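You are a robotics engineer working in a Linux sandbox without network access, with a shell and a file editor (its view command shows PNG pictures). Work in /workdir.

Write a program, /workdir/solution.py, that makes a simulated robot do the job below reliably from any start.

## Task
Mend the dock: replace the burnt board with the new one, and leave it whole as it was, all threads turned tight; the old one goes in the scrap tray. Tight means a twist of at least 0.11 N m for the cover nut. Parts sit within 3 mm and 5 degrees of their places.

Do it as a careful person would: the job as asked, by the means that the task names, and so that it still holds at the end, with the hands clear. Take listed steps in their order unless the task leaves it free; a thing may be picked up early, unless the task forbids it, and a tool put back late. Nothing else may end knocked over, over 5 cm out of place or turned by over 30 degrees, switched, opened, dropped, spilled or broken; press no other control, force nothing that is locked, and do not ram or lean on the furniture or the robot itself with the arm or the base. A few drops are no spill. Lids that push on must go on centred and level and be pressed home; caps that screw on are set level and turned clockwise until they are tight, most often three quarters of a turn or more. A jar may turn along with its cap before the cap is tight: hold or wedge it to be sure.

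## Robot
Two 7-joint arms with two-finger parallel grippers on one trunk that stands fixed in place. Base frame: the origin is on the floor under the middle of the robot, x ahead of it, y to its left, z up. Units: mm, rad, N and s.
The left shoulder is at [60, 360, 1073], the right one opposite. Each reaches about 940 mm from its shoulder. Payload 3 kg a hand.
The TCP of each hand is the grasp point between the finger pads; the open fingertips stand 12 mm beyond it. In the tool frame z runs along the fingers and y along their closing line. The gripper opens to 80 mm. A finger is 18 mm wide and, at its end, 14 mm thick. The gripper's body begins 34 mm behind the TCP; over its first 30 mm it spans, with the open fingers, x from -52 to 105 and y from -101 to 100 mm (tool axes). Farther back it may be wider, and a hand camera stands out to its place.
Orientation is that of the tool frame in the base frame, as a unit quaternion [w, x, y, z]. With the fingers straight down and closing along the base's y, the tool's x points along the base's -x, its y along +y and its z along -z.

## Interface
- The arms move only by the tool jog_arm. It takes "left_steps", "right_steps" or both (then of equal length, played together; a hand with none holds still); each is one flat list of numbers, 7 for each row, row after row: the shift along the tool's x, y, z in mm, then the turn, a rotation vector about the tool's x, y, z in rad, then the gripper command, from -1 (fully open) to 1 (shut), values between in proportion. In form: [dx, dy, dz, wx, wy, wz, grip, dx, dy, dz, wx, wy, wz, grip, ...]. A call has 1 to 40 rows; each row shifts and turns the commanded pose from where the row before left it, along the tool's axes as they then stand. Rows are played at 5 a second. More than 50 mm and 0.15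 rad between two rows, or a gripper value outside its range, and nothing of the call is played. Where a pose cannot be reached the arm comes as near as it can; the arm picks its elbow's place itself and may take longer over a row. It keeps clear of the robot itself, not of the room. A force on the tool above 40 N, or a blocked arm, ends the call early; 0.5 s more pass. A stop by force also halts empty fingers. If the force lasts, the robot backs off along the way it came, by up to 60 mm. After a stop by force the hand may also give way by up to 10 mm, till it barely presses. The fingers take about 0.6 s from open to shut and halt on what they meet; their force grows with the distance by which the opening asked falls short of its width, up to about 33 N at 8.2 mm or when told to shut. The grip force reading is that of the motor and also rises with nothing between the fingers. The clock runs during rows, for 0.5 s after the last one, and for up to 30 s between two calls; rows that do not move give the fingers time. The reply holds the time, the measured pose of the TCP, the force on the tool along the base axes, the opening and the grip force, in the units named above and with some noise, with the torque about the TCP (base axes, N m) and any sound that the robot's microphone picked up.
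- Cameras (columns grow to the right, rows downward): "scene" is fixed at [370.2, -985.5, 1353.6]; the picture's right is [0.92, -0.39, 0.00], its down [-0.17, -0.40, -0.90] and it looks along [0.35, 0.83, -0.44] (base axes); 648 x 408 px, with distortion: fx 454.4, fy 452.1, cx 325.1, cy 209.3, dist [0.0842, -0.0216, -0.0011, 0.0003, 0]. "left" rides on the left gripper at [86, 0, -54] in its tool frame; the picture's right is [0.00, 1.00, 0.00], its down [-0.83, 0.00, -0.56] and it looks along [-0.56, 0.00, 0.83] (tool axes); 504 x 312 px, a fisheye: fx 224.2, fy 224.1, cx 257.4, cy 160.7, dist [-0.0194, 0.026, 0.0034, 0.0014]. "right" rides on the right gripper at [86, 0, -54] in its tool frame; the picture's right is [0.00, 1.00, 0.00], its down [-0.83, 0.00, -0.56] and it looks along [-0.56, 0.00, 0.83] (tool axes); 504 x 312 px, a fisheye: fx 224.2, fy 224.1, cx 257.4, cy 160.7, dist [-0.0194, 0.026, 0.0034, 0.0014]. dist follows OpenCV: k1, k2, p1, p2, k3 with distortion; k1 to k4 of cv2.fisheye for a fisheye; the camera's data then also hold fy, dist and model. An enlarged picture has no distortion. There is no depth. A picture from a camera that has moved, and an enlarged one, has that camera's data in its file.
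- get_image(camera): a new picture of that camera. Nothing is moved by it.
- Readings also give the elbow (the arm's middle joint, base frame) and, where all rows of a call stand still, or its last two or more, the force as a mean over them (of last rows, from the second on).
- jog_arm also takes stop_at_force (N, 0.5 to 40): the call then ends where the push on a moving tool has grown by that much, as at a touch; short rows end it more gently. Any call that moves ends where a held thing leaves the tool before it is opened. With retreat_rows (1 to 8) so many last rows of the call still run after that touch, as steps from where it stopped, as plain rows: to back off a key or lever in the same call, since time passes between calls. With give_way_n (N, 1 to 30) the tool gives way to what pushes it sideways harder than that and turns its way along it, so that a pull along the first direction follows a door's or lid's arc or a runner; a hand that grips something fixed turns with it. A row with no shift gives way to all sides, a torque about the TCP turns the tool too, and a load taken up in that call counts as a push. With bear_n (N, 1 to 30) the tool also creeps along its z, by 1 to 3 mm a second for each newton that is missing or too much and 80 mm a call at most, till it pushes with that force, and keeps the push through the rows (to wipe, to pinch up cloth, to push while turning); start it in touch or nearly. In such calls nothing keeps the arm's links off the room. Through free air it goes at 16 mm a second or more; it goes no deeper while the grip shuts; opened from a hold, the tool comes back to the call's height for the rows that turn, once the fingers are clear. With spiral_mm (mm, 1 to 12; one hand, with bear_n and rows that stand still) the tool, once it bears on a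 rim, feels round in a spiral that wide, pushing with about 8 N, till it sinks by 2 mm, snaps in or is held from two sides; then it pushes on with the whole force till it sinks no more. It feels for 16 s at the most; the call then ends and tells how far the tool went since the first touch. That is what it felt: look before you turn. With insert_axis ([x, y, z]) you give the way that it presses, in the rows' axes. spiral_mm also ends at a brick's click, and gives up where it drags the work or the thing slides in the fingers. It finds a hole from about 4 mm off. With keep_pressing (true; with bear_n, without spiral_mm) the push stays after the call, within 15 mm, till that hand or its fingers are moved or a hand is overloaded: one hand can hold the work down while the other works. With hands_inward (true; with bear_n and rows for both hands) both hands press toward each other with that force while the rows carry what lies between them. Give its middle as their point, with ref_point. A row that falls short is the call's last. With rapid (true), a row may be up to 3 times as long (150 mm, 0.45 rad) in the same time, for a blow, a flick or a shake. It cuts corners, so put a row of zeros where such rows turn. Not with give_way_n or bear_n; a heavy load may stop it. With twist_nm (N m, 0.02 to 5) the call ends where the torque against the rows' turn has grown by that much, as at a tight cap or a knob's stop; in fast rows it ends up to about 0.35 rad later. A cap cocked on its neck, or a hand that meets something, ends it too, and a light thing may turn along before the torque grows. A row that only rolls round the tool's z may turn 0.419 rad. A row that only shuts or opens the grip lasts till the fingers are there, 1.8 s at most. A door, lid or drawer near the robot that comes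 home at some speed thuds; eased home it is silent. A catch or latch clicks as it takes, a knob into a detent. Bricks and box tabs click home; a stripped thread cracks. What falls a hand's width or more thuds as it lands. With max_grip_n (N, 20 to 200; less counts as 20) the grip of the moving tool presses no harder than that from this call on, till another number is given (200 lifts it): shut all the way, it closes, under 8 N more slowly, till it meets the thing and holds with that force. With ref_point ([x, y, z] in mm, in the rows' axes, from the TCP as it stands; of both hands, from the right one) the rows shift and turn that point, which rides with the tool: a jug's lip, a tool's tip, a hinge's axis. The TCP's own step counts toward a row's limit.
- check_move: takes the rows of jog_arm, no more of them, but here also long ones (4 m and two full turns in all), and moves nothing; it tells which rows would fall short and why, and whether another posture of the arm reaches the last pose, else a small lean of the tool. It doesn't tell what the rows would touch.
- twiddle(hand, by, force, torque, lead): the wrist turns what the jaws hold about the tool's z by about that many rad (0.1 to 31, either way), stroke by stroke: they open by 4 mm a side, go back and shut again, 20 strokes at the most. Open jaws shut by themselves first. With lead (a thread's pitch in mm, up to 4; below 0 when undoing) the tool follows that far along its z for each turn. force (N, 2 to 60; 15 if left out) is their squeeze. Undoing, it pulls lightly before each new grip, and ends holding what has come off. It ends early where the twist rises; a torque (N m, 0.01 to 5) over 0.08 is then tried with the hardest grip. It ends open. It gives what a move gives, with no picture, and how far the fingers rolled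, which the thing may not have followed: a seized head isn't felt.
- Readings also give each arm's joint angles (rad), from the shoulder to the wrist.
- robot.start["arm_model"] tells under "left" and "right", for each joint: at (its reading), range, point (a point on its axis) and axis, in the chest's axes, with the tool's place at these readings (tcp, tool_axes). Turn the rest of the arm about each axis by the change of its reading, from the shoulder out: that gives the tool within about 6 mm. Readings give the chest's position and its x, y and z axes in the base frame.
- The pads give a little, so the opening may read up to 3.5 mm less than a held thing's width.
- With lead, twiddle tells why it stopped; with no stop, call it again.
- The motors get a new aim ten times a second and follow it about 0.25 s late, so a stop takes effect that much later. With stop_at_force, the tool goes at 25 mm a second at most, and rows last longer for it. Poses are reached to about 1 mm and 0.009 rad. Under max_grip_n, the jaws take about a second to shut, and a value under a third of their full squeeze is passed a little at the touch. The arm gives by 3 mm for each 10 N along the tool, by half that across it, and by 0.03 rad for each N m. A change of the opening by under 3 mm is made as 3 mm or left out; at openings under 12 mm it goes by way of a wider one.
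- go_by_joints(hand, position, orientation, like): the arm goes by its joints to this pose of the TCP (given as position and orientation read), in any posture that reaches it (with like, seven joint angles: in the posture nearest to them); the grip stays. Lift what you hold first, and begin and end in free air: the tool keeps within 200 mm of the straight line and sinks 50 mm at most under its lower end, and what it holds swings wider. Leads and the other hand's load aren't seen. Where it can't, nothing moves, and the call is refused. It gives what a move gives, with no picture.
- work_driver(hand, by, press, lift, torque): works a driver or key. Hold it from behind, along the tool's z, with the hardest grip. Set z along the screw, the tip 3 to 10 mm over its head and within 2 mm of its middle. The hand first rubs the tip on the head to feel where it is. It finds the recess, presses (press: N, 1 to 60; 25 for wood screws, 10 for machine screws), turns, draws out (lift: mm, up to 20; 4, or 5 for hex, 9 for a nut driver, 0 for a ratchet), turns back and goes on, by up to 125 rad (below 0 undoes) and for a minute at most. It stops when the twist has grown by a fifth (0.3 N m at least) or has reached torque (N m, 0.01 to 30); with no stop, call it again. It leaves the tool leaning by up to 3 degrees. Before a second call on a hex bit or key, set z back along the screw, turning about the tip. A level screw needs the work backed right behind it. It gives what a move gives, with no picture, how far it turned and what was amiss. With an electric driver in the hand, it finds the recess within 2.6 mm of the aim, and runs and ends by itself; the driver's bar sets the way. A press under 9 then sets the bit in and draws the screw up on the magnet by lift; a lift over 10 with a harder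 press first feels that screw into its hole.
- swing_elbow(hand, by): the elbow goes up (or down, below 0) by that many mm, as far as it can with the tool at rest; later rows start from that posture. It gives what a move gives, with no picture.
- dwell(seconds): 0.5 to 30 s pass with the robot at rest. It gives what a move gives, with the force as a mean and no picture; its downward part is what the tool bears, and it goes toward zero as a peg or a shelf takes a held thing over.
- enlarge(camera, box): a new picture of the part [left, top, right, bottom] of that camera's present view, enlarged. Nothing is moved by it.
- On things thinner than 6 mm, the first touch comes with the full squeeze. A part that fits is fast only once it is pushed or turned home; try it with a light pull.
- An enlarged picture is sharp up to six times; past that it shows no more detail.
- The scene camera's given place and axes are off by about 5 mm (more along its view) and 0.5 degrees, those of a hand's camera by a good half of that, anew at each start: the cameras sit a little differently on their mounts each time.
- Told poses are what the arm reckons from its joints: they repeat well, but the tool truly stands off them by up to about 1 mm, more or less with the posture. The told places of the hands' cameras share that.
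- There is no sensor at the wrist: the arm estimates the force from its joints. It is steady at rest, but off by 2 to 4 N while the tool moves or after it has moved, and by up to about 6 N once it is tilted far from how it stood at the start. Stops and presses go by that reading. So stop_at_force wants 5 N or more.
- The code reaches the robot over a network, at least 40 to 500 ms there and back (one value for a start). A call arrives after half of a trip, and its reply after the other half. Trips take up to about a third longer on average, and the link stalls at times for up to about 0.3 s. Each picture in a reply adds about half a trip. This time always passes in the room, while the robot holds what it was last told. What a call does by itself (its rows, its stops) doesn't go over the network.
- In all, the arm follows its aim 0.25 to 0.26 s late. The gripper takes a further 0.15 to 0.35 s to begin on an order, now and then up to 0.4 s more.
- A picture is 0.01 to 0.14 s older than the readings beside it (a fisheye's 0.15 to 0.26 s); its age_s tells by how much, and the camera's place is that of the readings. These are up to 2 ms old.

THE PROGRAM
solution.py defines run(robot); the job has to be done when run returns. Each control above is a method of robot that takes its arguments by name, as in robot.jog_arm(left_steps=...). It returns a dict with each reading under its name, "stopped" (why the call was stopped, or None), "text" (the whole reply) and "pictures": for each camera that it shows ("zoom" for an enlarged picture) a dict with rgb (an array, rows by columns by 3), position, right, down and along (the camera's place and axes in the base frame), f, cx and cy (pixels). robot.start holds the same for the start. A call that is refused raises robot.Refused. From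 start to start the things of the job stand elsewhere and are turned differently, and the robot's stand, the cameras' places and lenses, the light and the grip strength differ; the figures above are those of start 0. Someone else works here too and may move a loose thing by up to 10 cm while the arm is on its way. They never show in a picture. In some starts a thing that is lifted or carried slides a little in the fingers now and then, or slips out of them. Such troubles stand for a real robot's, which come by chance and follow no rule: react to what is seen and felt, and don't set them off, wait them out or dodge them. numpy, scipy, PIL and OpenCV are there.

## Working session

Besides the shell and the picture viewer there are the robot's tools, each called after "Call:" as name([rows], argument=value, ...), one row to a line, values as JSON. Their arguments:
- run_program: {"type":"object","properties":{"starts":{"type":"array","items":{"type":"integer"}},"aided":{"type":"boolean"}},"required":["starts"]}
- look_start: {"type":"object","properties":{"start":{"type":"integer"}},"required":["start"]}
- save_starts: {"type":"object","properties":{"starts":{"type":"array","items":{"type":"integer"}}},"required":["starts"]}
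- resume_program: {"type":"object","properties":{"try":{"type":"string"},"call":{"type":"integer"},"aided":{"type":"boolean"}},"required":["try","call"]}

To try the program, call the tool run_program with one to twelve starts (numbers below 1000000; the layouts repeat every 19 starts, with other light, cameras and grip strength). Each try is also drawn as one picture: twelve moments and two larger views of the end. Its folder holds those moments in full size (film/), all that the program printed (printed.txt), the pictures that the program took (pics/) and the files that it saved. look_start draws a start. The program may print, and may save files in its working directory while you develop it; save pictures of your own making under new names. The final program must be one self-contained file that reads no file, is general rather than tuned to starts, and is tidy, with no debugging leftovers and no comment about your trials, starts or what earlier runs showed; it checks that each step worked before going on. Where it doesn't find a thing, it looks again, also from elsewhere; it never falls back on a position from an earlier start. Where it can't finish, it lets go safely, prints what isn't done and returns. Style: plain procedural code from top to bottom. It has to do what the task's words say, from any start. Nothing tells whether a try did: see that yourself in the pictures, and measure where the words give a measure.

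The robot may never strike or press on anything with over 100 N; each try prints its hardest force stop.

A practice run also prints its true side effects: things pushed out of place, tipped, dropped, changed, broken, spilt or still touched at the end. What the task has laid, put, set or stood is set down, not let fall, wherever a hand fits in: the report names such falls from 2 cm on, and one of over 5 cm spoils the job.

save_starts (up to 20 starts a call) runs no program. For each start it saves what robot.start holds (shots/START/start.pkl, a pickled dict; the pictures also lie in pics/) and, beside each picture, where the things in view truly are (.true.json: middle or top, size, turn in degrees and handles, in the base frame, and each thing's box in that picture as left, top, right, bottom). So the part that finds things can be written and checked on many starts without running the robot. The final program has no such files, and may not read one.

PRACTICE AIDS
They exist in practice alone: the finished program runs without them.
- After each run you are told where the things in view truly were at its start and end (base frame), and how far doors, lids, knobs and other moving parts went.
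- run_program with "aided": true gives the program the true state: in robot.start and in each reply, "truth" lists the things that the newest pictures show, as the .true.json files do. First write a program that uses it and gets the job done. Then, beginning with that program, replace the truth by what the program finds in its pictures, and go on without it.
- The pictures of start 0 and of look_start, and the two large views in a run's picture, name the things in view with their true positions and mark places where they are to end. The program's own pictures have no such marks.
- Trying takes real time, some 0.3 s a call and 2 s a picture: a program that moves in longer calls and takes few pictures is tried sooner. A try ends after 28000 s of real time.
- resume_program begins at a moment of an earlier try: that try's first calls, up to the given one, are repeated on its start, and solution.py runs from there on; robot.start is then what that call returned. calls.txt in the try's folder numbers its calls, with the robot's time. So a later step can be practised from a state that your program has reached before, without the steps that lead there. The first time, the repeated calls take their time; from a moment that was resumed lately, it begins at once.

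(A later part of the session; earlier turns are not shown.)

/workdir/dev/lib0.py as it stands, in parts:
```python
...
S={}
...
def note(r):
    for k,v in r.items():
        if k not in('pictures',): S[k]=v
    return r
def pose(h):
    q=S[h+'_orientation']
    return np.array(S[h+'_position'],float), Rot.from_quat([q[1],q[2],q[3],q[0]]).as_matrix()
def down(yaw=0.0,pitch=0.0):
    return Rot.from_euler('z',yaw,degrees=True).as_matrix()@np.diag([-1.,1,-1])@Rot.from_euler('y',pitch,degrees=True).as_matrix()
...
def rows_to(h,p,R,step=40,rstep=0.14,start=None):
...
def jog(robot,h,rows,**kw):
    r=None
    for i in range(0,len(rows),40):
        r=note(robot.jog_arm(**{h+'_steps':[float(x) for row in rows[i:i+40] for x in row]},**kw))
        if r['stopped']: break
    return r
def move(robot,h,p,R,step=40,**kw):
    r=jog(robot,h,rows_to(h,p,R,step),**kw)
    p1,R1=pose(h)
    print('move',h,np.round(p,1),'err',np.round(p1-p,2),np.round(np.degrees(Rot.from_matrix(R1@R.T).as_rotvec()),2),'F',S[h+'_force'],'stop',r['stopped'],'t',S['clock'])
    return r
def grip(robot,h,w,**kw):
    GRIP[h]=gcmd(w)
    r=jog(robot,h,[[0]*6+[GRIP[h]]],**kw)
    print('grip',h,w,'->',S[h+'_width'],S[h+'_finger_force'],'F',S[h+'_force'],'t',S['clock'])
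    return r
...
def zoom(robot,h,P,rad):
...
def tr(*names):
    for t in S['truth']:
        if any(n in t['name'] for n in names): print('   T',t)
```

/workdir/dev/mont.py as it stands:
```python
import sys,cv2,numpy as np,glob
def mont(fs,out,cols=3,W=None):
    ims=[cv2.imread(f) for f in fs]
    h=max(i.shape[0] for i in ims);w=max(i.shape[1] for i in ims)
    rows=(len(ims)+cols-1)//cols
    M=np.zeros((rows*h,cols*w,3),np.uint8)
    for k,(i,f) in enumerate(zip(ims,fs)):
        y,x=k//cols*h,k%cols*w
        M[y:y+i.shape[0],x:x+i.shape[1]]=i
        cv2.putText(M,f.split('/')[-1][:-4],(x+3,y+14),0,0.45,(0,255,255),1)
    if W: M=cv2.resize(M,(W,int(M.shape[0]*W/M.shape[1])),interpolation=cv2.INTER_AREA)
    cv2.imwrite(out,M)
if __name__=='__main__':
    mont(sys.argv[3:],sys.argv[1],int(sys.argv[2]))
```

Call:
resume_program(try="007_start1", call=87, aided=true)

```text
start 1: the program ran to its end; ended at 514 s after 24 calls; force stops 0; side effects: none; picture: runs/008_start1/film.png
truly, at the start (base frame, mm): dock housing middle [653.0, 141.0, 881.0], turned -95.0 degrees; new board middle [640.0, 360.0, 866.0], turned -21.0 degrees; dock cover middle [653.0, 141.0, 904.0], turned -95.0 degrees; cover nut middle [658.0, 197.0, 902.0], turned -95.0 degrees; cover nut middle [648.0, 85.0, 902.0], turned -95.0 degrees; scrap tray top [611.0, -26.0, 862.0], turned -152.0 degrees; foam pad middle [633.0, 287.0, 862.0], turned -90.0 degrees; scrap tray middle [611.0, -26.0, 870.0], turned -152.0 degrees; dock leaflet middle [629.0, -429.0, 983.0], turned -89.0 degrees; repair mat middle [634.0, 127.0, 854.0], turned -90.0 degrees; front panel middle [880.0, 17.0, 856.0], turned -86.0 degrees; needle file middle [781.0, 109.0, 855.0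], turned -90.0 degrees
truly, at the end (base frame, mm): dock housing middle [652.0, 141.0, 881.0], turned -96.0 degrees; new board middle [640.0, 360.0, 866.0], turned -21.0 degrees; shield can middle [739.0, 481.0, 863.0], turned -95.0 degrees; dock cover middle [640.0, 501.0, 861.0], turned -96.0 degrees; cover nut middle [570.0, 261.0, 863.0], turned -117.0 degrees; cover nut middle [571.0, 220.0, 863.0], turned -102.0 degrees; burnt board middle [652.0, 141.0, 876.0], turned -95.0 degrees; scrap tray top [611.0, -25.0, 862.0], turned -152.0 degrees; repair mat middle [634.0, 128.0, 854.0], turned -90.0 degrees; needle file middle [781.0, 109.0, 855.0], turned -90.0 degrees; escape key switch middle [793.0, 132.0, 861.0], slid to -0.0 (shut 0.0, open 0.0); tilde key switch middle [793.0, 123.0, 861.0], slid to -0.0 (shut 0.0, open 0.0); tab key switch middle [796.0, 114.0, 861.0], slid to -0.0 (shut 0.0, open 0.0); foam pad middle [633.0, 288.0, 862.0], turned -90.0 degrees; quote key switch middle [795.0, 105.0, 861.0], slid to -0.0 (shut 0.0, open 0.0); rewind key switch middle [800.0, 149.0, 861.0], slid to -0.0 (shut 0.0, open 0.0)
truly, parts that move: digital scale tare button slides from 0 (shut) to 2 (open) mm: -0 at the start, -0 to -0 on the way, -0 at the end; escape key switch slides from 0 (shut) to 0 (open) mm: -0 at the start, -0 to -0 on the way, -0 at the end; tilde key switch slides from 0 (shut) to 0 (open) mm: -0 at the start, -0 to -0 on the way, -0 at the end; tab key switch slides from 0 (shut) to 0 (open) mm: -0 at the start, -0 to -0 on the way, -0 at the end; quote key switch slides from 0 (shut) to 0 (open) mm: -0 at the start, -0 to -0 on the way, -0 at the end; rewind key switch slides from 0 (shut) to 0 (open) mm: -0 at the start, -0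 to -0 on the way, -0 at the end
652.0, 141.0, 881.0], 'size': [140.0, 100.0, 47.0], 'yaw': -96.0, 'tilt': 0, 'foot_top_z': [858.0, 905.0]}
   T {'name': 'new board', 'centre': [640.0, 360.0, 866.0], 'size': [60.0, 42.0, 16.0], 'yaw': -21.0, 'tilt': 0, 'foot_top_z': [858.0, 874.0]}
   T {'name': 'shield can', 'centre': [653.0, 141.0, 944.0], 'size': [70.0, 52.0, 27.0], 'yaw': -96.0, 'tilt': 0, 'foot_top_z': [930.0, 958.0]}
   T {'name': 'burnt board', 'centre': [652.0, 141.0, 876.0], 'size': [60.0, 42.0, 16.0], 'yaw': -95.0, 'tilt': 0, 'foot_top_z': [868.0, 884.0]}
   T {'name': 'keyboard circuit board', 'centre': [846.0, 123.0, 857.0], 'size': [80.0, 125.0, 7.0], 'yaw': -88.0, 'tilt': 0, 'foot_top_z': [853.0, 860.0]}
move left [740. 480. 960.] err [-0.6 -1.  -1.3] [-0.33 -0.15 -0.01] F [0.8, -1.7, 0.3] stop None t 497.6
move left [740. 480. 890.] err [-1.   0.3  0.4] [ 0.08  0.08 -0.01] F [-0.6, -1.3, -1.2] stop None t 498.5
move left [740. 480. 870.] err [0.  1.6 8.5] [ 0.08  0.08 -0.01] F [-0.7, -0.9, 0.0] stop stopped in row 9 (left hand): the force on the tool changed by as much as was asked; the commanded pose now lies on the row's line, as far along as the tool got t 500.9
grip left 80 -> 79.9 0.1 F [-0.4, -0.5, 0.0] t 502.1
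move left [740. 480. 960.] err [ 0.2  0.  -0.1] [-0.07  0.25  0.07] F [0.2, -1.3, -0.2] stop None t 503.2
zoom [172, 94, 343, 201] 605.9
move left [652.4 141.2 940. ] err [-0.5  0.4 -0.6] [ 0.11 -0.12 -0.12] F [-0.7, 0.1, -0.2] stop None t 506.3
zoom [161, 104, 352, 223] 537.4
move left [702.4 141.2 950. ] err [-0.6 -0.2 -0.7] [-0.33 -1.32  0.31] F [-0.1, 0.5, -0.9] stop None t 508.2
zoom [168, 94, 336, 199] 618.1
move left [652.4 141.2 940. ] err [-0.5  0.3  1.1] [-0.18 -0.32  0.23] F [1.1, 0.2, -0.2] stop None t 511.3
zoom [163, 102, 352, 221] 545.2
move left [652.4 141.2 940. ] err [-0.6 -0.6 -0.5] [  0.36   0.22 -35.97] F [1.3, -0.9, 0.0] stop None t 513.7
zoom [161, 103, 352, 222] 538.0
   T {'name': 'dock housing', 'centre': [652.0, 141.0, 881.0], 'size': [140.0, 100.0, 47.0], 'yaw': -96.0, 'tilt': 0, 'foot_top_z': [858.0, 905.0]}
   T {'name': 'new board', 'centre': [640.0, 360.0, 866.0], 'size': [60.0, 42.0, 16.0], 'yaw': -21.0, 'tilt': 0, 'foot_top_z': [858.0, 874.0]}
   T {'name': 'shield can', 'centre': [739.0, 481.0, 863.0], 'size': [70.0, 52.0, 27.0], 'yaw': -95.0, 'tilt': 0, 'foot_top_z': [850.0, 876.0]}
   T {'name': 'burnt board', 'centre': [652.0, 141.0, 876.0], 'size': [60.0, 42.0, 16.0], 'yaw': -95.0, 'tilt': 0, 'foot_top_z': [868.0, 884.0]}
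```

```bash
cd /workdir; cat runs/008_start1/calls.txt | tail -3; cut -c1-300 runs/008_start1/printed.txt | grep -v -e right_ -e chest -e keyboard -e audio;  python3 dev/mont.py pics/z.png 3 $(ls runs/008_start1/pics/*.png | tail -9)
```

```text
109 513.7 s jog_arm
110 513.7 s enlarge
111 513.8 s get_image
grip left 59 -> 58.5 0.1 F [-0.1, -1.2, 0.0] t 486.8
move left [652.4 141.2 910. ] err [-0.7  0.3 -1.2] [-0.08  0.08 -0.09] F [-1.1, -1.4, 0.9] stop None t 487.8
zoom [128, 141, 383, 301] 332.6
move left [652.4 141.2 891. ] err [ 0.3 -0.1  0.4] [-0.24  0.09 -0.09] F [-0.9, -1.4, 0.7] stop None t 489.7
zoom [118, 163, 398, 312] 285.4
grip left 0 -> 51.3 21.6 F [0.1, -0.1, 0.2] t 491.6
move left [652.4 141.2 910. ] err [-0.2  0.1  0.7] [ 0.23 -0.25  0.23] F [-0.4, -0.6, -0.3] stop None t 494.1
move left [652.4 141.2 960. ] err [ 0.7 -0.2 -1. ] [ 0.32 -0.02 -0.18] F [-0.3, -1.1, -0.7] stop None t 495.1
   T {'name': 'dock housing', 'centre': [652.0, 141.0, 881.0], 'size': [140.0, 100.0, 47.0], 'yaw': -96.0, 'tilt': 0, 'foot_top_z': [858.0, 905.0]}
   T {'name': 'new board', 'centre': [640.0, 360.0, 866.0], 'size': [60.0, 42.0, 16.0], 'yaw': -21.0, 'tilt': 0, 'foot_top_z': [858.0, 874.0]}
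   T {'name': 'shield can', 'centre': [653.0, 141.0, 944.0], 'size': [70.0, 52.0, 27.0], 'yaw': -96.0, 'tilt': 0, 'foot_top_z': [930.0, 958.0]}
   T {'name': 'burnt board', 'centre': [652.0, 141.0, 876.0], 'size': [60.0, 42.0, 16.0], 'yaw': -95.0, 'tilt': 0, 'foot_top_z': [868.0, 884.0]}
move left [740. 480. 960.] err [-0.6 -1.  -1.3] [-0.33 -0.15 -0.01] F [0.8, -1.7, 0.3] stop None t 497.6
move left [740. 480. 890.] err [-1.   0.3  0.4] [ 0.08  0.08 -0.01] F [-0.6, -1.3, -1.2] stop None t 498.5
move left [740. 480. 870.] err [0.  1.6 8.5] [ 0.08  0.08 -0.01] F [-0.7, -0.9, 0.0] stop stopped in row 9 (left hand): the force on the tool changed by as much as was asked; the commanded pose now lies on the row's line, as far along as the tool got t 500.9
grip left 80 -> 79.9 0.1 F [-0.4, -0.5, 0.0] t 502.1
move left [740. 480. 960.] err [ 0.2  0.  -0.1] [-0.07  0.25  0.07] F [0.2, -1.3, -0.2] stop None t 503.2
zoom [172, 94, 343, 201] 605.9
move left [652.4 141.2 940. ] err [-0.5  0.4 -0.6] [ 0.11 -0.12 -0.12] F [-0.7, 0.1, -0.2] stop None t 506.3
zoom [161, 104, 352, 223] 537.4
move left [702.4 141.2 950. ] err [-0.6 -0.2 -0.7] [-0.33 -1.32  0.31] F [-0.1, 0.5, -0.9] stop None t 508.2
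zoom [168, 94, 336, 199] 618.1
move left [652.4 141.2 940. ] err [-0.5  0.3  1.1] [-0.18 -0.32  0.23] F [1.1, 0.2, -0.2] stop None t 511.3
zoom [163, 102, 352, 221] 545.2
move left [652.4 141.2 940. ] err [-0.6 -0.6 -0.5] [  0.36   0.22 -35.97] F [1.3, -0.9, 0.0] stop None t 513.7
zoom [161, 103, 352, 222] 538.0
   T {'name': 'dock housing', 'centre': [652.0, 141.0, 881.0], 'size': [140.0, 100.0, 47.0], 'yaw': -96.0, 'tilt': 0, 'foot_top_z': [858.0, 905.0]}
   T {'name': 'new board', 'centre': [640.0, 360.0, 866.0], 'size': [60.0, 42.0, 16.0], 'yaw': -21.0, 'tilt': 0, 'foot_top_z': [858.0, 874.0]}
   T {'name': 'shield can', 'centre': [739.0, 481.0, 863.0], 'size': [70.0, 52.0, 27.0], 'yaw': -95.0, 'tilt': 0, 'foot_top_z': [850.0, 876.0]}
   T {'name': 'burnt board', 'centre': [652.0, 141.0, 876.0], 'size': [60.0, 42.0, 16.0], 'yaw': -95.0, 'tilt': 0, 'foot_top_z': [868.0, 884.0]}
```

View /workdir/pics/z.png

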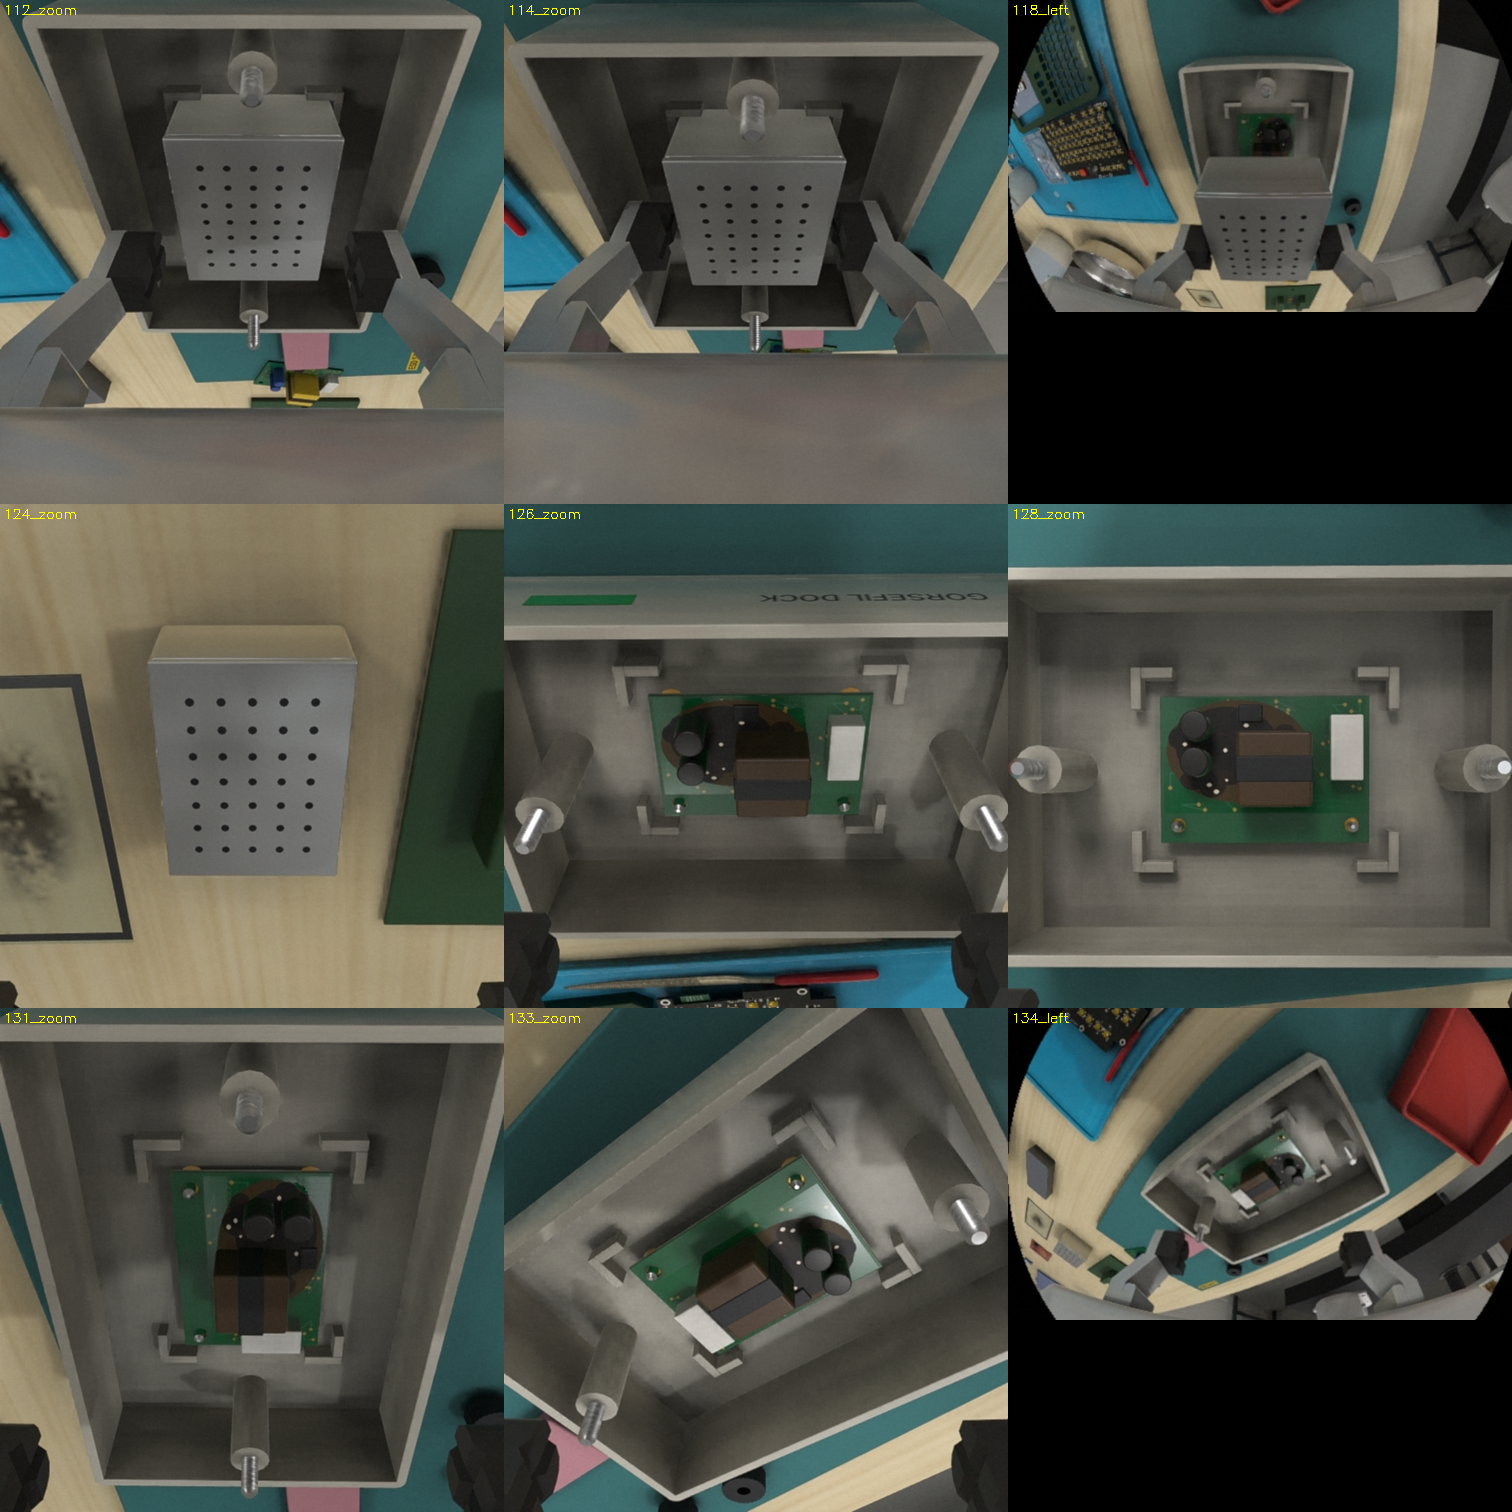

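```bash
cd /workdir; cat > dev/e7.py <<'E'
def run(robot):
    note(robot.start)
    robot.start['pictures']['left']=dict(f=224.2,fy=224.1,cx=257.4,cy=160.7,dist=[-0.0194,0.026,0.0034,0.0014],model='fisheye')
    h='left'
    d=np.array([652.3,141.0,0]); Z=np.array([0,0,1.])
    move(robot,h,d+930*Z,down(84.5))
    print('zero rows')
    for i in range(3):
        jog(robot,h,[[0]*6+[-1]]); print(S['left_position'],S['left_orientation'],S['clock'])
    for ax in (0,1,2):
        print('steps',ax)
        for s in [0.3]*5+[-0.3]*5:
            r=[0]*6+[-1]; r[ax]=s
            jog(robot,h,[r]); print(s,S['left_position'],S['left_orientation'])
    print('servo')
    for i in range(5): move(robot,h,d+925*Z,down(84.5))
    t=d+Rot.from_euler('z',84.5,degrees=True).apply([2.3,0,0])
    grip(robot,h,30)
    move(robot,h,t+900*Z,down(84.5))
    zoom(robot,h,d+875*Z,30)
    move(robot,h,t+884.5*Z,down(84.5),step=3,stop_at_force=6)
    grip(robot,h,0)
    zoom(robot,h,d+875*Z,30)
    move(robot,h,t+895*Z,down(84.5),step=2,stop_at_force=10)
    move(robot,h,t+930*Z,down(84.5))
    zoom(robot,h,d+920*Z,30)
    note(robot.get_image(camera='left'));tr('housing','burnt')
    c=np.array([611,-25,0.])
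    move(robot,h,c+930*Z,down(84.5))
    move(robot,h,c+890*Z,down(84.5))
    move(robot,h,c+870*Z,down(84.5),step=2,stop_at_force=6)
    grip(robot,h,40)
    move(robot,h,c+950*Z,down(84.5))
    zoom(robot,h,c+870*Z,45)
    grip(robot,h,80)
    for yaw,pitch,off in [(84.5,0,[0,0,930]),(-5.5,0,[0,0,930]),(-5.5,34,[50,0,930]),(-95.5,0,[0,0,930])]:
        move(robot,h,d+off,down(yaw,pitch))
        zoom(robot,h,d+870*Z,50)
        zoom(robot,h,d+870*Z,25)
        zoom(robot,h,d+[18.3,23.3,870],10)
    note(robot.get_image(camera='left'));tr('housing','burnt')
E
cat dev/lib0.py dev/e7.py > solution.py
```

```text
(no output)
```

Call:
resume_program(try="008_start1", call=111, aided=true)

```text
start 1: the program ran to its end; ended at 574 s after 73 calls; force stops 0; side effects: none; picture: runs/009_start1/film.png
truly, at the start (base frame, mm): dock housing middle [653.0, 141.0, 881.0], turned -95.0 degrees; new board middle [640.0, 360.0, 866.0], turned -21.0 degrees; dock cover middle [653.0, 141.0, 904.0], turned -95.0 degrees; cover nut middle [658.0, 197.0, 902.0], turned -95.0 degrees; cover nut middle [648.0, 85.0, 902.0], turned -95.0 degrees; scrap tray top [611.0, -26.0, 862.0], turned -152.0 degrees; foam pad middle [633.0, 287.0, 862.0], turned -90.0 degrees; scrap tray middle [611.0, -26.0, 870.0], turned -152.0 degrees; dock leaflet middle [629.0, -429.0, 983.0], turned -89.0 degrees; repair mat middle [634.0, 127.0, 854.0], turned -90.0 degrees; front panel middle [880.0, 17.0, 856.0], turned -86.0 degrees; needle file middle [781.0, 109.0, 855.0], turned -90.0 degrees
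truly, at the end (base frame, mm): dock housing middle [652.0, 141.0, 881.0], turned -96.0 degrees; new board middle [640.0, 360.0, 866.0], turned -21.0 degrees; shield can middle [739.0, 481.0, 863.0], turned -95.0 degrees; dock cover middle [640.0, 501.0, 861.0], turned -96.0 degrees; cover nut middle [570.0, 261.0, 863.0], turned -117.0 degrees; cover nut middle [571.0, 220.0, 863.0], turned -102.0 degrees; burnt board middle [611.0, -27.0, 870.0], turned -96.0 degrees; scrap tray top [611.0, -25.0, 862.0], turned -152.0 degrees; repair mat middle [634.0, 128.0, 854.0], turned -90.0 degrees; needle file middle [781.0, 109.0, 855.0], turned -90.0 degrees; foam pad middle [633.0, 288.0, 862.0], turned -90.0 degrees; scrap tray middle [611.0, -25.0, 870.0], turned -152.0 degrees; keyboard circuit board middle [846.0, 123.0, 857.0], turned -88.0 degrees; blanking cap middle [863.0, 152.0, 860.0], turned -88.0 degrees; front panel middle [880.0, 17.0, 856.0], turned -86.0 degrees; trackpad module middle [900.0, 29.0, 862.0], turned -89.0 degrees
truly, parts that move: digital scale tare button slides from 0 (shut) to 2 (open) mm: -0 at the start, -0 to -0 on the way, -0 at the end; escape key switch slides from 0 (shut) to 0 (open) mm: -0 at the start, -0 to -0 on the way, -0 at the end; tilde key switch slides from 0 (shut) to 0 (open) mm: -0 at the start, -0 to -0 on the way, -0 at the end; tab key switch slides from 0 (shut) to 0 (open) mm: -0 at the start, -0 to -0 on the way, -0 at the end; quote key switch slides from 0 (shut) to 0 (open) mm: -0 at the start, -0 to -0 on the way, -0 at the end; rewind key switch slides from 0 (shut) to 0 (open) mm: -0 at the start, -0 to -0 on the way, -0 at the end
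09] F [3.4, -1.6, 0.3] stop None t 549.0
grip left 0 -> 19.4 21.8 F [2.6, -2.0, -0.1] t 550.2
zoom [154, 169, 359, 297] 439.3
move left [652.5 143.3 895. ] err [-0.32  0.21 -0.4 ] [ 0.16 -0.01 -0.18] F [0.8, 0.0, -0.5] stop None t 552.0
move left [652.5 143.3 930. ] err [ 0.48  1.31 -0.4 ] [-0.48  0.19 -0.09] F [-1.1, -1.7, 0.8] stop None t 552.8
zoom [155, 167, 361, 296] 437.8
   T {'name': 'dock housing', 'centre': [652.0, 141.0, 881.0], 'size': [140.0, 100.0, 47.0], 'yaw': -96.0, 'tilt': 0, 'foot_top_z': [858.0, 905.0]}
   T {'name': 'burnt board', 'centre': [653.0, 142.0, 921.0], 'size': [60.0, 42.0, 16.0], 'yaw': -96.0, 'tilt': 1, 'foot_top_z': [913.0, 929.0]}
move left [611. -25. 930.] err [ 6.7 28.3 -0.1] [-0.08  0.08 -0.01] F [0.2, -1.9, 1.5] stop None t 554.5
move left [611. -25. 890.] err [0.3 1.3 0.3] [ 0.15 -0.33  0.07] F [0.9, -1.0, -0.3] stop None t 555.5
move left [611. -25. 870.] err [0.6 0.3 8.6] [-0.16  0.01 -0.01] F [-0.1, -0.9, 1.9] stop stopped in row 9 (left hand): the force on the tool changed by as much as was asked; the commanded pose now lies on the row's line, as far along as the tool got t 557.9
grip left 40 -> 40.5 0.0 F [-0.2, -0.7, 1.6] t 559.1
move left [611. -25. 950.] err [ -0.3  -0.4 -35.7] [-0.16  0.01 -0.01] F [1.0, -0.9, -0.3] stop None t 560.1
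zoom [134, 111, 380, 266] 375.2
grip left 80 -> 79.9 0.0 F [1.0, -0.8, -0.2] t 561.3
move left [652.3 141.  930. ] err [ 0.2 -0.8  0.6] [ 0.16 -0.01 -0.18] F [-1.1, -1.0, -0.3] stop None t 562.9
zoom [133, 94, 383, 250] 377.3
zoom [195, 133, 320, 211] 863.7
zoom [194, 174, 277, 226] 1290.6
move left [652.3 141.  930. ] err [ 0.7  0.8 -0.7] [-0.11  0.12 -0.  ] F [0.8, -1.0, 1.3] stop None t 566.2
zoom [130, 93, 383, 251] 371.2
zoom [193, 132, 319, 211] 855.4
zoom [251, 164, 334, 216] 1279.5
move left [702.3 141.  930. ] err [-2.   1.7  0.4] [ 0.09 -0.25 -0.04] F [-0.9, -0.1, 0.0] stop None t 570.2
zoom [131, 77, 365, 223] 411.8
zoom [189, 113, 306, 186] 925.4
zoom [243, 147, 326, 199] 1309.5
move left [652.3 141.  930. ] err [ 1.4 -2.   0.2] [ 0.32 -0.02 -0.18] F [0.4, -1.7, 1.0] stop None t 573.5
zoom [129, 91, 381, 248] 374.6
zoom [192, 130, 318, 209] 857.1
zoom [241, 108, 324, 160] 1301.8
   T {'name': 'dock housing', 'centre': [652.0, 141.0, 881.0], 'size': [140.0, 100.0, 47.0], 'yaw': -96.0, 'tilt': 0, 'foot_top_z': [858.0, 905.0]}
   T {'name': 'burnt board', 'centre': [611.0, -27.0, 870.0], 'size': [60.0, 42.0, 16.0], 'yaw': -96.0, 'tilt': 0, 'foot_top_z': [862.0, 878.0]}
```

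```bash
cd /workdir; cat runs/009_start1/calls.txt | tail -1; cut -c1-200 runs/009_start1/printed.txt | grep -v -e right_ -e chest -e keyboard -e audio -e ^zoom;  python3 dev/mont.py pics/z.png 4 $(ls runs/009_start1/pics/*zoom.png | tail -16)
```

```text
184 573.8 s get_image
move left [652.3 141.  930. ] err [0.  0.9 0.1] [-0.14  0.49 -0.41] F [1.3, -0.4, 0.5] stop None t 515.9
zero rows
[652.3, 141.6, 930.2] [-0.004, -0.671, 0.741, 0.002] 516.6
[652.3, 141.7, 930.2] [-0.004, -0.672, 0.741, 0.001] 517.4
[652.3, 141.6, 930.2] [-0.004, -0.672, 0.741, 0.001] 518.2
steps 0
0.3 [652.3, 141.7, 930.2] [-0.004, -0.672, 0.741, 0.001]
0.3 [652.3, 141.7, 930.2] [-0.004, -0.672, 0.741, 0.001]
0.3 [652.2, 139.9, 930.1] [-0.004, -0.671, 0.741, 0.001]
0.3 [652.2, 140.0, 930.1] [-0.004, -0.672, 0.741, 0.001]
0.3 [652.2, 140.0, 930.1] [-0.004, -0.671, 0.741, 0.001]
-0.3 [652.2, 140.0, 930.1] [-0.004, -0.672, 0.741, 0.001]
-0.3 [652.2, 140.0, 930.1] [-0.004, -0.672, 0.741, 0.001]
-0.3 [652.2, 140.0, 930.1] [-0.004, -0.672, 0.741, 0.001]
-0.3 [652.2, 141.6, 930.2] [-0.004, -0.672, 0.741, 0.001]
-0.3 [652.2, 141.4, 930.2] [-0.004, -0.671, 0.741, 0.001]
steps 1
0.3 [652.2, 141.5, 930.2] [-0.004, -0.672, 0.741, 0.001]
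0.3 [652.2, 141.4, 930.2] [-0.004, -0.671, 0.741, 0.001]
0.3 [650.8, 141.5, 930.3] [-0.003, -0.671, 0.741, 0.001]
0.3 [650.8, 141.6, 930.2] [-0.004, -0.671, 0.741, 0.001]
0.3 [650.8, 141.6, 930.2] [-0.004, -0.671, 0.741, 0.001]
-0.3 [650.8, 141.6, 930.2] [-0.004, -0.671, 0.741, 0.001]
-0.3 [650.8, 141.6, 930.2] [-0.004, -0.671, 0.741, 0.001]
-0.3 [650.8, 141.6, 930.2] [-0.004, -0.671, 0.741, 0.001]
-0.3 [651.6, 141.6, 930.2] [-0.004, -0.671, 0.741, 0.001]
-0.3 [651.7, 141.7, 930.3] [-0.004, -0.672, 0.741, 0.001]
steps 2
0.3 [651.7, 141.7, 930.3] [-0.004, -0.671, 0.741, 0.001]
0.3 [651.7, 141.7, 930.3] [-0.004, -0.672, 0.741, 0.001]
0.3 [651.5, 141.3, 929.2] [-0.004, -0.671, 0.741, 0.001]
0.3 [651.5, 141.4, 929.3] [-0.004, -0.672, 0.741, 0.001]
0.3 [651.5, 141.4, 929.3] [-0.004, -0.672, 0.741, 0.001]
-0.3 [651.5, 141.4, 929.3] [-0.003, -0.671, 0.741, 0.002]
-0.3 [651.5, 141.4, 929.3] [-0.003, -0.671, 0.741, 0.002]
-0.3 [651.5, 141.4, 929.3] [-0.004, -0.672, 0.741, 0.001]
-0.3 [651.4, 141.5, 930.3] [-0.004, -0.672, 0.741, 0.001]
-0.3 [651.4, 141.5, 930.3] [-0.004, -0.672, 0.741, 0.001]
servo
move left [652.3 141.  925. ] err [0.7 0.5 0. ] [ 0.16 -0.01 -0.09] F [-0.1, -0.7, -0.3] stop None t 542.0
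move left [652.3 141.  925. ] err [-0.1 -0.9  0.2] [-0.18 -0.32  0.23] F [-1.4, -0.5, 0.3] stop None t 542.7
move left [652.3 141.  925. ] err [0.  0.8 0.2] [ 0.25  0.07 -0.34] F [0.0, -0.4, -0.1] stop None t 543.5
move left [652.3 141.  925. ] err [-0.3 -0.4 -0.8] [ 0.16 -0.01  0.39] F [-0.6, -0.3, -0.7] stop None t 544.2
move left [652.3 141.  925. ] err [0.5 0.1 0.3] [-0.49  0.02 -0.18] F [-0.7, -0.6, 0.7] stop None t 545.0
grip left 30 -> 30.6 0.0 F [-0.7, -0.6, 0.8] t 546.4
move left [652.5 143.3 900. ] err [ 0.28 -0.49  0.  ] [ 0.16 -0.01 -0.18] F [-0.7, -0.7, 0.6] stop None t 547.1
move left [652.5 143.3 884.5] err [-0.32 -0.09  0.3 ] [ 0.16 -0.01 -0.09] F [3.4, -1.6, 0.3] stop None t 549.0
grip left 0 -> 19.4 21.8 F [2.6, -2.0, -0.1] t 550.2
move left [652.5 143.3 895. ] err [-0.32  0.21 -0.4 ] [ 0.16 -0.01 -0.18] F [0.8, 0.0, -0.5] stop None t 552.0
move left [652.5 143.3 930. ] err [ 0.48  1.31 -0.4 ] [-0.48  0.19 -0.09] F [-1.1, -1.7, 0.8] stop None t 552.8
   T {'name': 'dock housing', 'centre': [652.0, 141.0, 881.0], 'size': [140.0, 100.0, 47.0], 'yaw': -96.0, 'tilt': 0, 'foot_top_z': [858.0, 905.0]}
   T {'name': 'burnt board', 'centre': [653.0, 142.0, 921.0], 'size': [60.0, 42.0, 16.0], 'yaw': -96.0, 'tilt': 1, 'foot_top_z': [913.0, 929.0]}
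move left [611. -25. 930.] err [ 6.7 28.3 -0.1] [-0.08  0.08 -0.01] F [0.2, -1.9, 1.5] stop None t 554.5
move left [611. -25. 890.] err [0.3 1.3 0.3] [ 0.15 -0.33  0.07] F [0.9, -1.0, -0.3] stop None t 555.5
move left [611. -25. 870.] err [0.6 0.3 8.6] [-0.16  0.01 -0.01] F [-0.1, -0.9, 1.9] stop stopped in row 9 (left hand): the force on the tool changed by as much as was asked; the commanded pose now li
grip left 40 -> 40.5 0.0 F [-0.2, -0.7, 1.6] t 559.1
move left [611. -25. 950.] err [ -0.3  -0.4 -35.7] [-0.16  0.01 -0.01] F [1.0, -0.9, -0.3] stop None t 560.1
grip left 80 -> 79.9 0.0 F [1.0, -0.8, -0.2] t 561.3
move left [652.3 141.  930. ] err [ 0.2 -0.8  0.6] [ 0.16 -0.01 -0.18] F [-1.1, -1.0, -0.3] stop None t 562.9
move left [652.3 141.  930. ] err [ 0.7  0.8 -0.7] [-0.11  0.12 -0.  ] F [0.8, -1.0, 1.3] stop None t 566.2
move left [702.3 141.  930. ] err [-2.   1.7  0.4] [ 0.09 -0.25 -0.04] F [-0.9, -0.1, 0.0] stop None t 570.2
move left [652.3 141.  930. ] err [ 1.4 -2.   0.2] [ 0.32 -0.02 -0.18] F [0.4, -1.7, 1.0] stop None t 573.5
   T {'name': 'dock housing', 'centre': [652.0, 141.0, 881.0], 'size': [140.0, 100.0, 47.0], 'yaw': -96.0, 'tilt': 0, 'foot_top_z': [858.0, 905.0]}
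   T {'name': 'burnt board', 'centre': [611.0, -27.0, 870.0], 'size': [60.0, 42.0, 16.0], 'yaw': -96.0, 'tilt': 0, 'foot_top_z': [862.0, 878.0]}
```

View /workdir/pics/z.png

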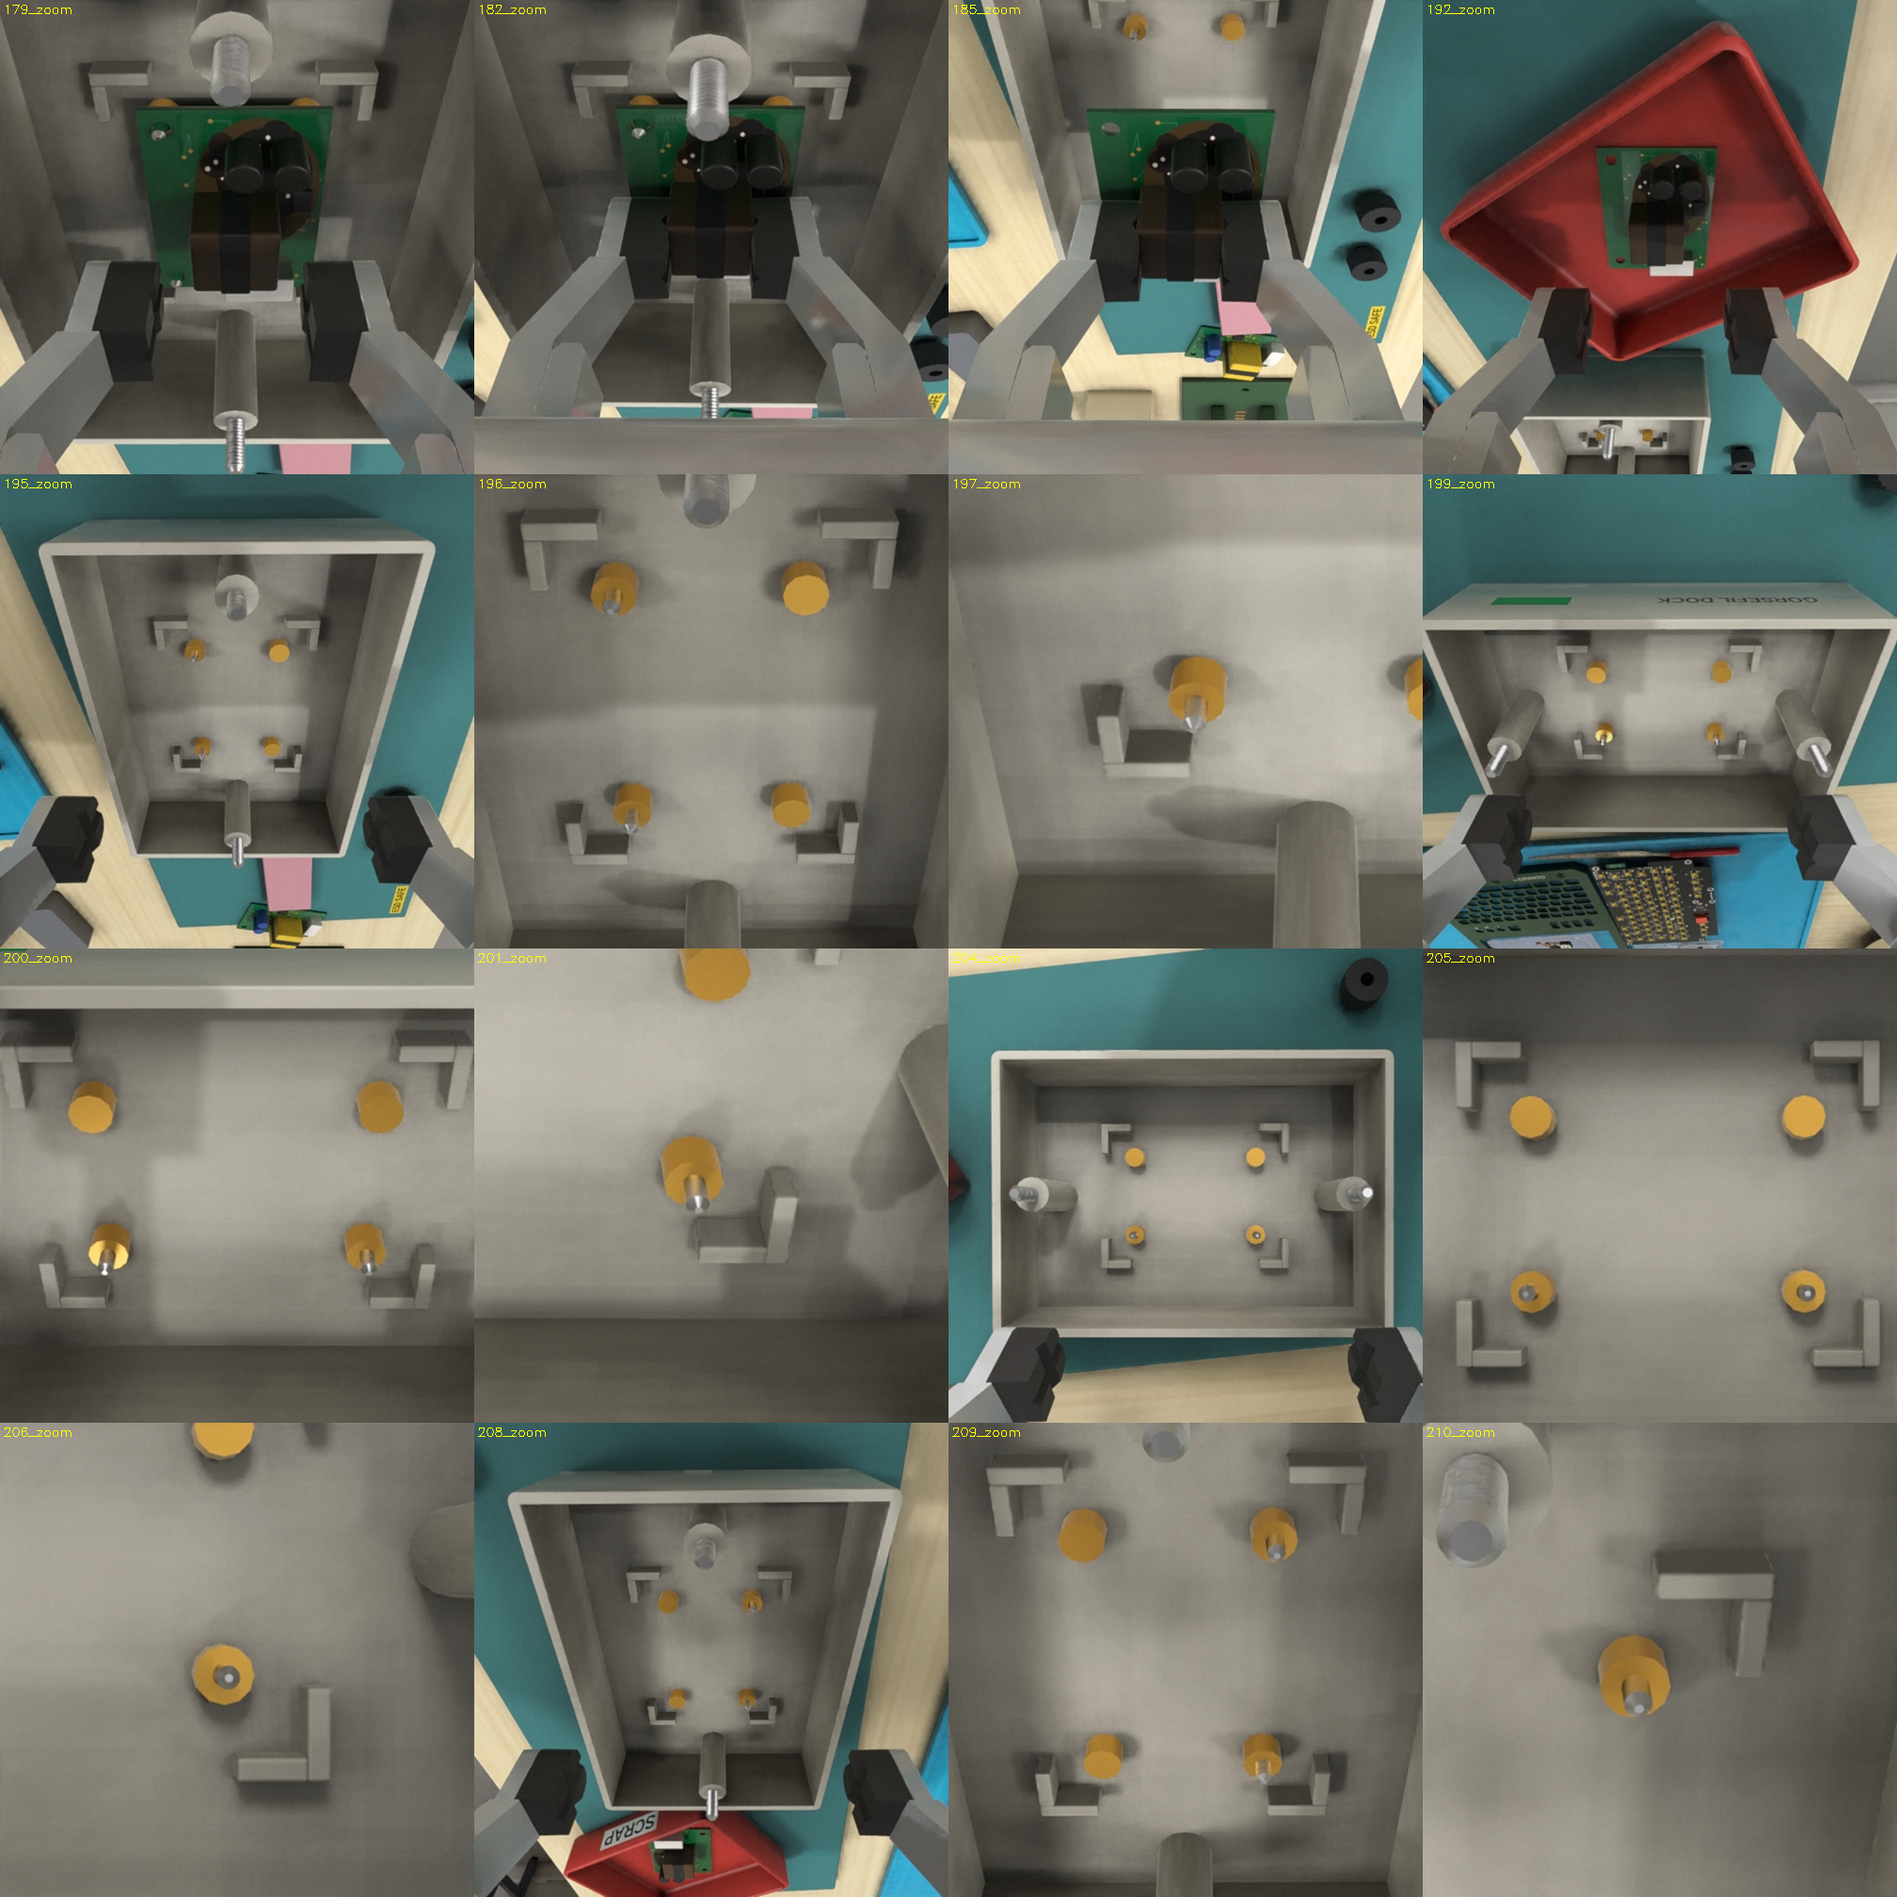

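```bash
cd /workdir; python3 - <<'E'
s=open('dev/lib0.py').read()
s=s.replace('''def move(robot,h,p,R,step=40,**kw):
    r=jog(robot,h,rows_to(h,p,R,step),**kw)
    p1,R1=pose(h)
''','''CMD={}
def move(robot,h,p,R,step=40,**kw):
    r=jog(robot,h,rows_to(h,p,R,step,start=CMD.get(h)),**kw)
    p1,R1=pose(h)
    CMD[h]=(np.array(p,float),R)
    if r['stopped'] or np.linalg.norm(p1-p)>2.5 or kw.get('bear_n'): CMD.pop(h); print({k:v for k,v in r.items() if k not in robot.start and 'joints allow' not in k})
''')
open('dev/lib0.py','w').write(s)
E
cat > dev/e8.py <<'E'
def run(robot):
    note(robot.start)
    robot.start['pictures']['left']=dict(f=224.2,fy=224.1,cx=257.4,cy=160.7,dist=[-0.0194,0.026,0.0034,0.0014],model='fisheye')
    h='left'
    move(robot,'right',[500,-450,1200],down(0))
    d=np.array([652.3,141.0,0]); Z=np.array([0,0,1.])
    b=np.array([637.9,360.8,0])
    grip(robot,h,36)
    move(robot,h,b+930*Z,down(-111))
    zoom(robot,h,b+865*Z,30)
    move(robot,h,b+930*Z,down(-21))
    zoom(robot,h,b+865*Z,30)
    move(robot,h,b+890*Z,down(-21))
    zoom(robot,h,b+865*Z,30)
    move(robot,h,b+874.5*Z,down(-21),step=3,stop_at_force=6)
    grip(robot,h,0)
    move(robot,h,b+935*Z,down(-21))
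    zoom(robot,h,b+925*Z,25)
    t=d+Rot.from_euler('z',84.5,degrees=True).apply([2.3,0,0])
    move(robot,h,t+935*Z,down(-95.5))
    zoom(robot,h,b*0+t+900*Z,45)
    move(robot,h,t+895*Z,down(-95.5))
    zoom(robot,h,t+880*Z,30)
    note(robot.get_image(camera='left'));tr('housing','new')
    move(robot,h,t+880*Z,down(-95.5),step=1,stop_at_force=6)
    zoom(robot,h,t+875*Z,30)
    note(robot.get_image(camera='left'));tr('housing','new')
    grip(robot,h,32)
    move(robot,h,d+930*Z,down(-95.5))
    zoom(robot,h,d+875*Z,40)
    move(robot,h,d+930*Z,down(-5.5))
    zoom(robot,h,d+875*Z,40)
    note(robot.get_image(camera='left'));tr('housing','new')
    # shield
    c=np.array([739.3,481.0,0])
    grip(robot,h,70)
    move(robot,h,c+930*Z,down(-95))
    zoom(robot,h,c+870*Z,40)
    move(robot,h,c+878*Z,down(-95),stop_at_force=6)
    grip(robot,h,0)
    move(robot,h,c+945*Z,down(-95))
    move(robot,h,d+945*Z,down(-95.5))
    zoom(robot,h,d+920*Z,50)
    move(robot,h,d+908*Z,down(-95.5))
    zoom(robot,h,d+890*Z,45)
    move(robot,h,d+885*Z,down(-95.5),step=1,stop_at_force=6)
    note(robot.get_image(camera='left'));tr('housing','new','shield')
    grip(robot,h,58)
    move(robot,h,d+950*Z,down(-95.5))
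    zoom(robot,h,d+885*Z,50)
    # cover
    c=np.array([640,500.6,0])
    grip(robot,h,72)
    move(robot,h,c+930*Z,down(-95.7))
    zoom(robot,h,c+855*Z,60)
    move(robot,h,c+869*Z,down(-95.7),stop_at_force=6)
    grip(robot,h,0)
    move(robot,h,c+935*Z,down(-95.7))
    move(robot,h,d+935*Z,down(-95.5))
    zoom(robot,h,d+915*Z,50)
    move(robot,h,d+905*Z,down(-95.5),step=1,stop_at_force=6)
    note(robot.get_image(camera='left'));tr('housing','cover','shield')
    grip(robot,h,70)
    move(robot,h,d+950*Z,down(-95.5))
    zoom(robot,h,d+895*Z,55)
    # nut
    c=np.array([570,260.6,0])
    grip(robot,h,32)
    move(robot,h,c+920*Z,down(-5))
    zoom(robot,h,c+863*Z,15)
    move(robot,h,c+871.5*Z,down(-5),stop_at_force=6)
    grip(robot,h,0)
    move(robot,h,c+935*Z,down(-5))
    zoom(robot,h,c+927*Z,15)
    n=d+Rot.from_euler('z',84.5,degrees=True).apply([56,0,0])
    move(robot,h,n+935*Z,down(-5))
    zoom(robot,h,n+902*Z,15)
    move(robot,h,n+923*Z,down(-5))
    zoom(robot,h,n+905*Z,15)
    move(robot,h,n+908*Z,down(-5),step=1,stop_at_force=6)
    zoom(robot,h,n+905*Z,15)
    note(robot.get_image(camera='left'));tr('housing','cover','shield')
E
cat dev/lib0.py dev/e8.py > solution.py
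```

```text
(no output)
```

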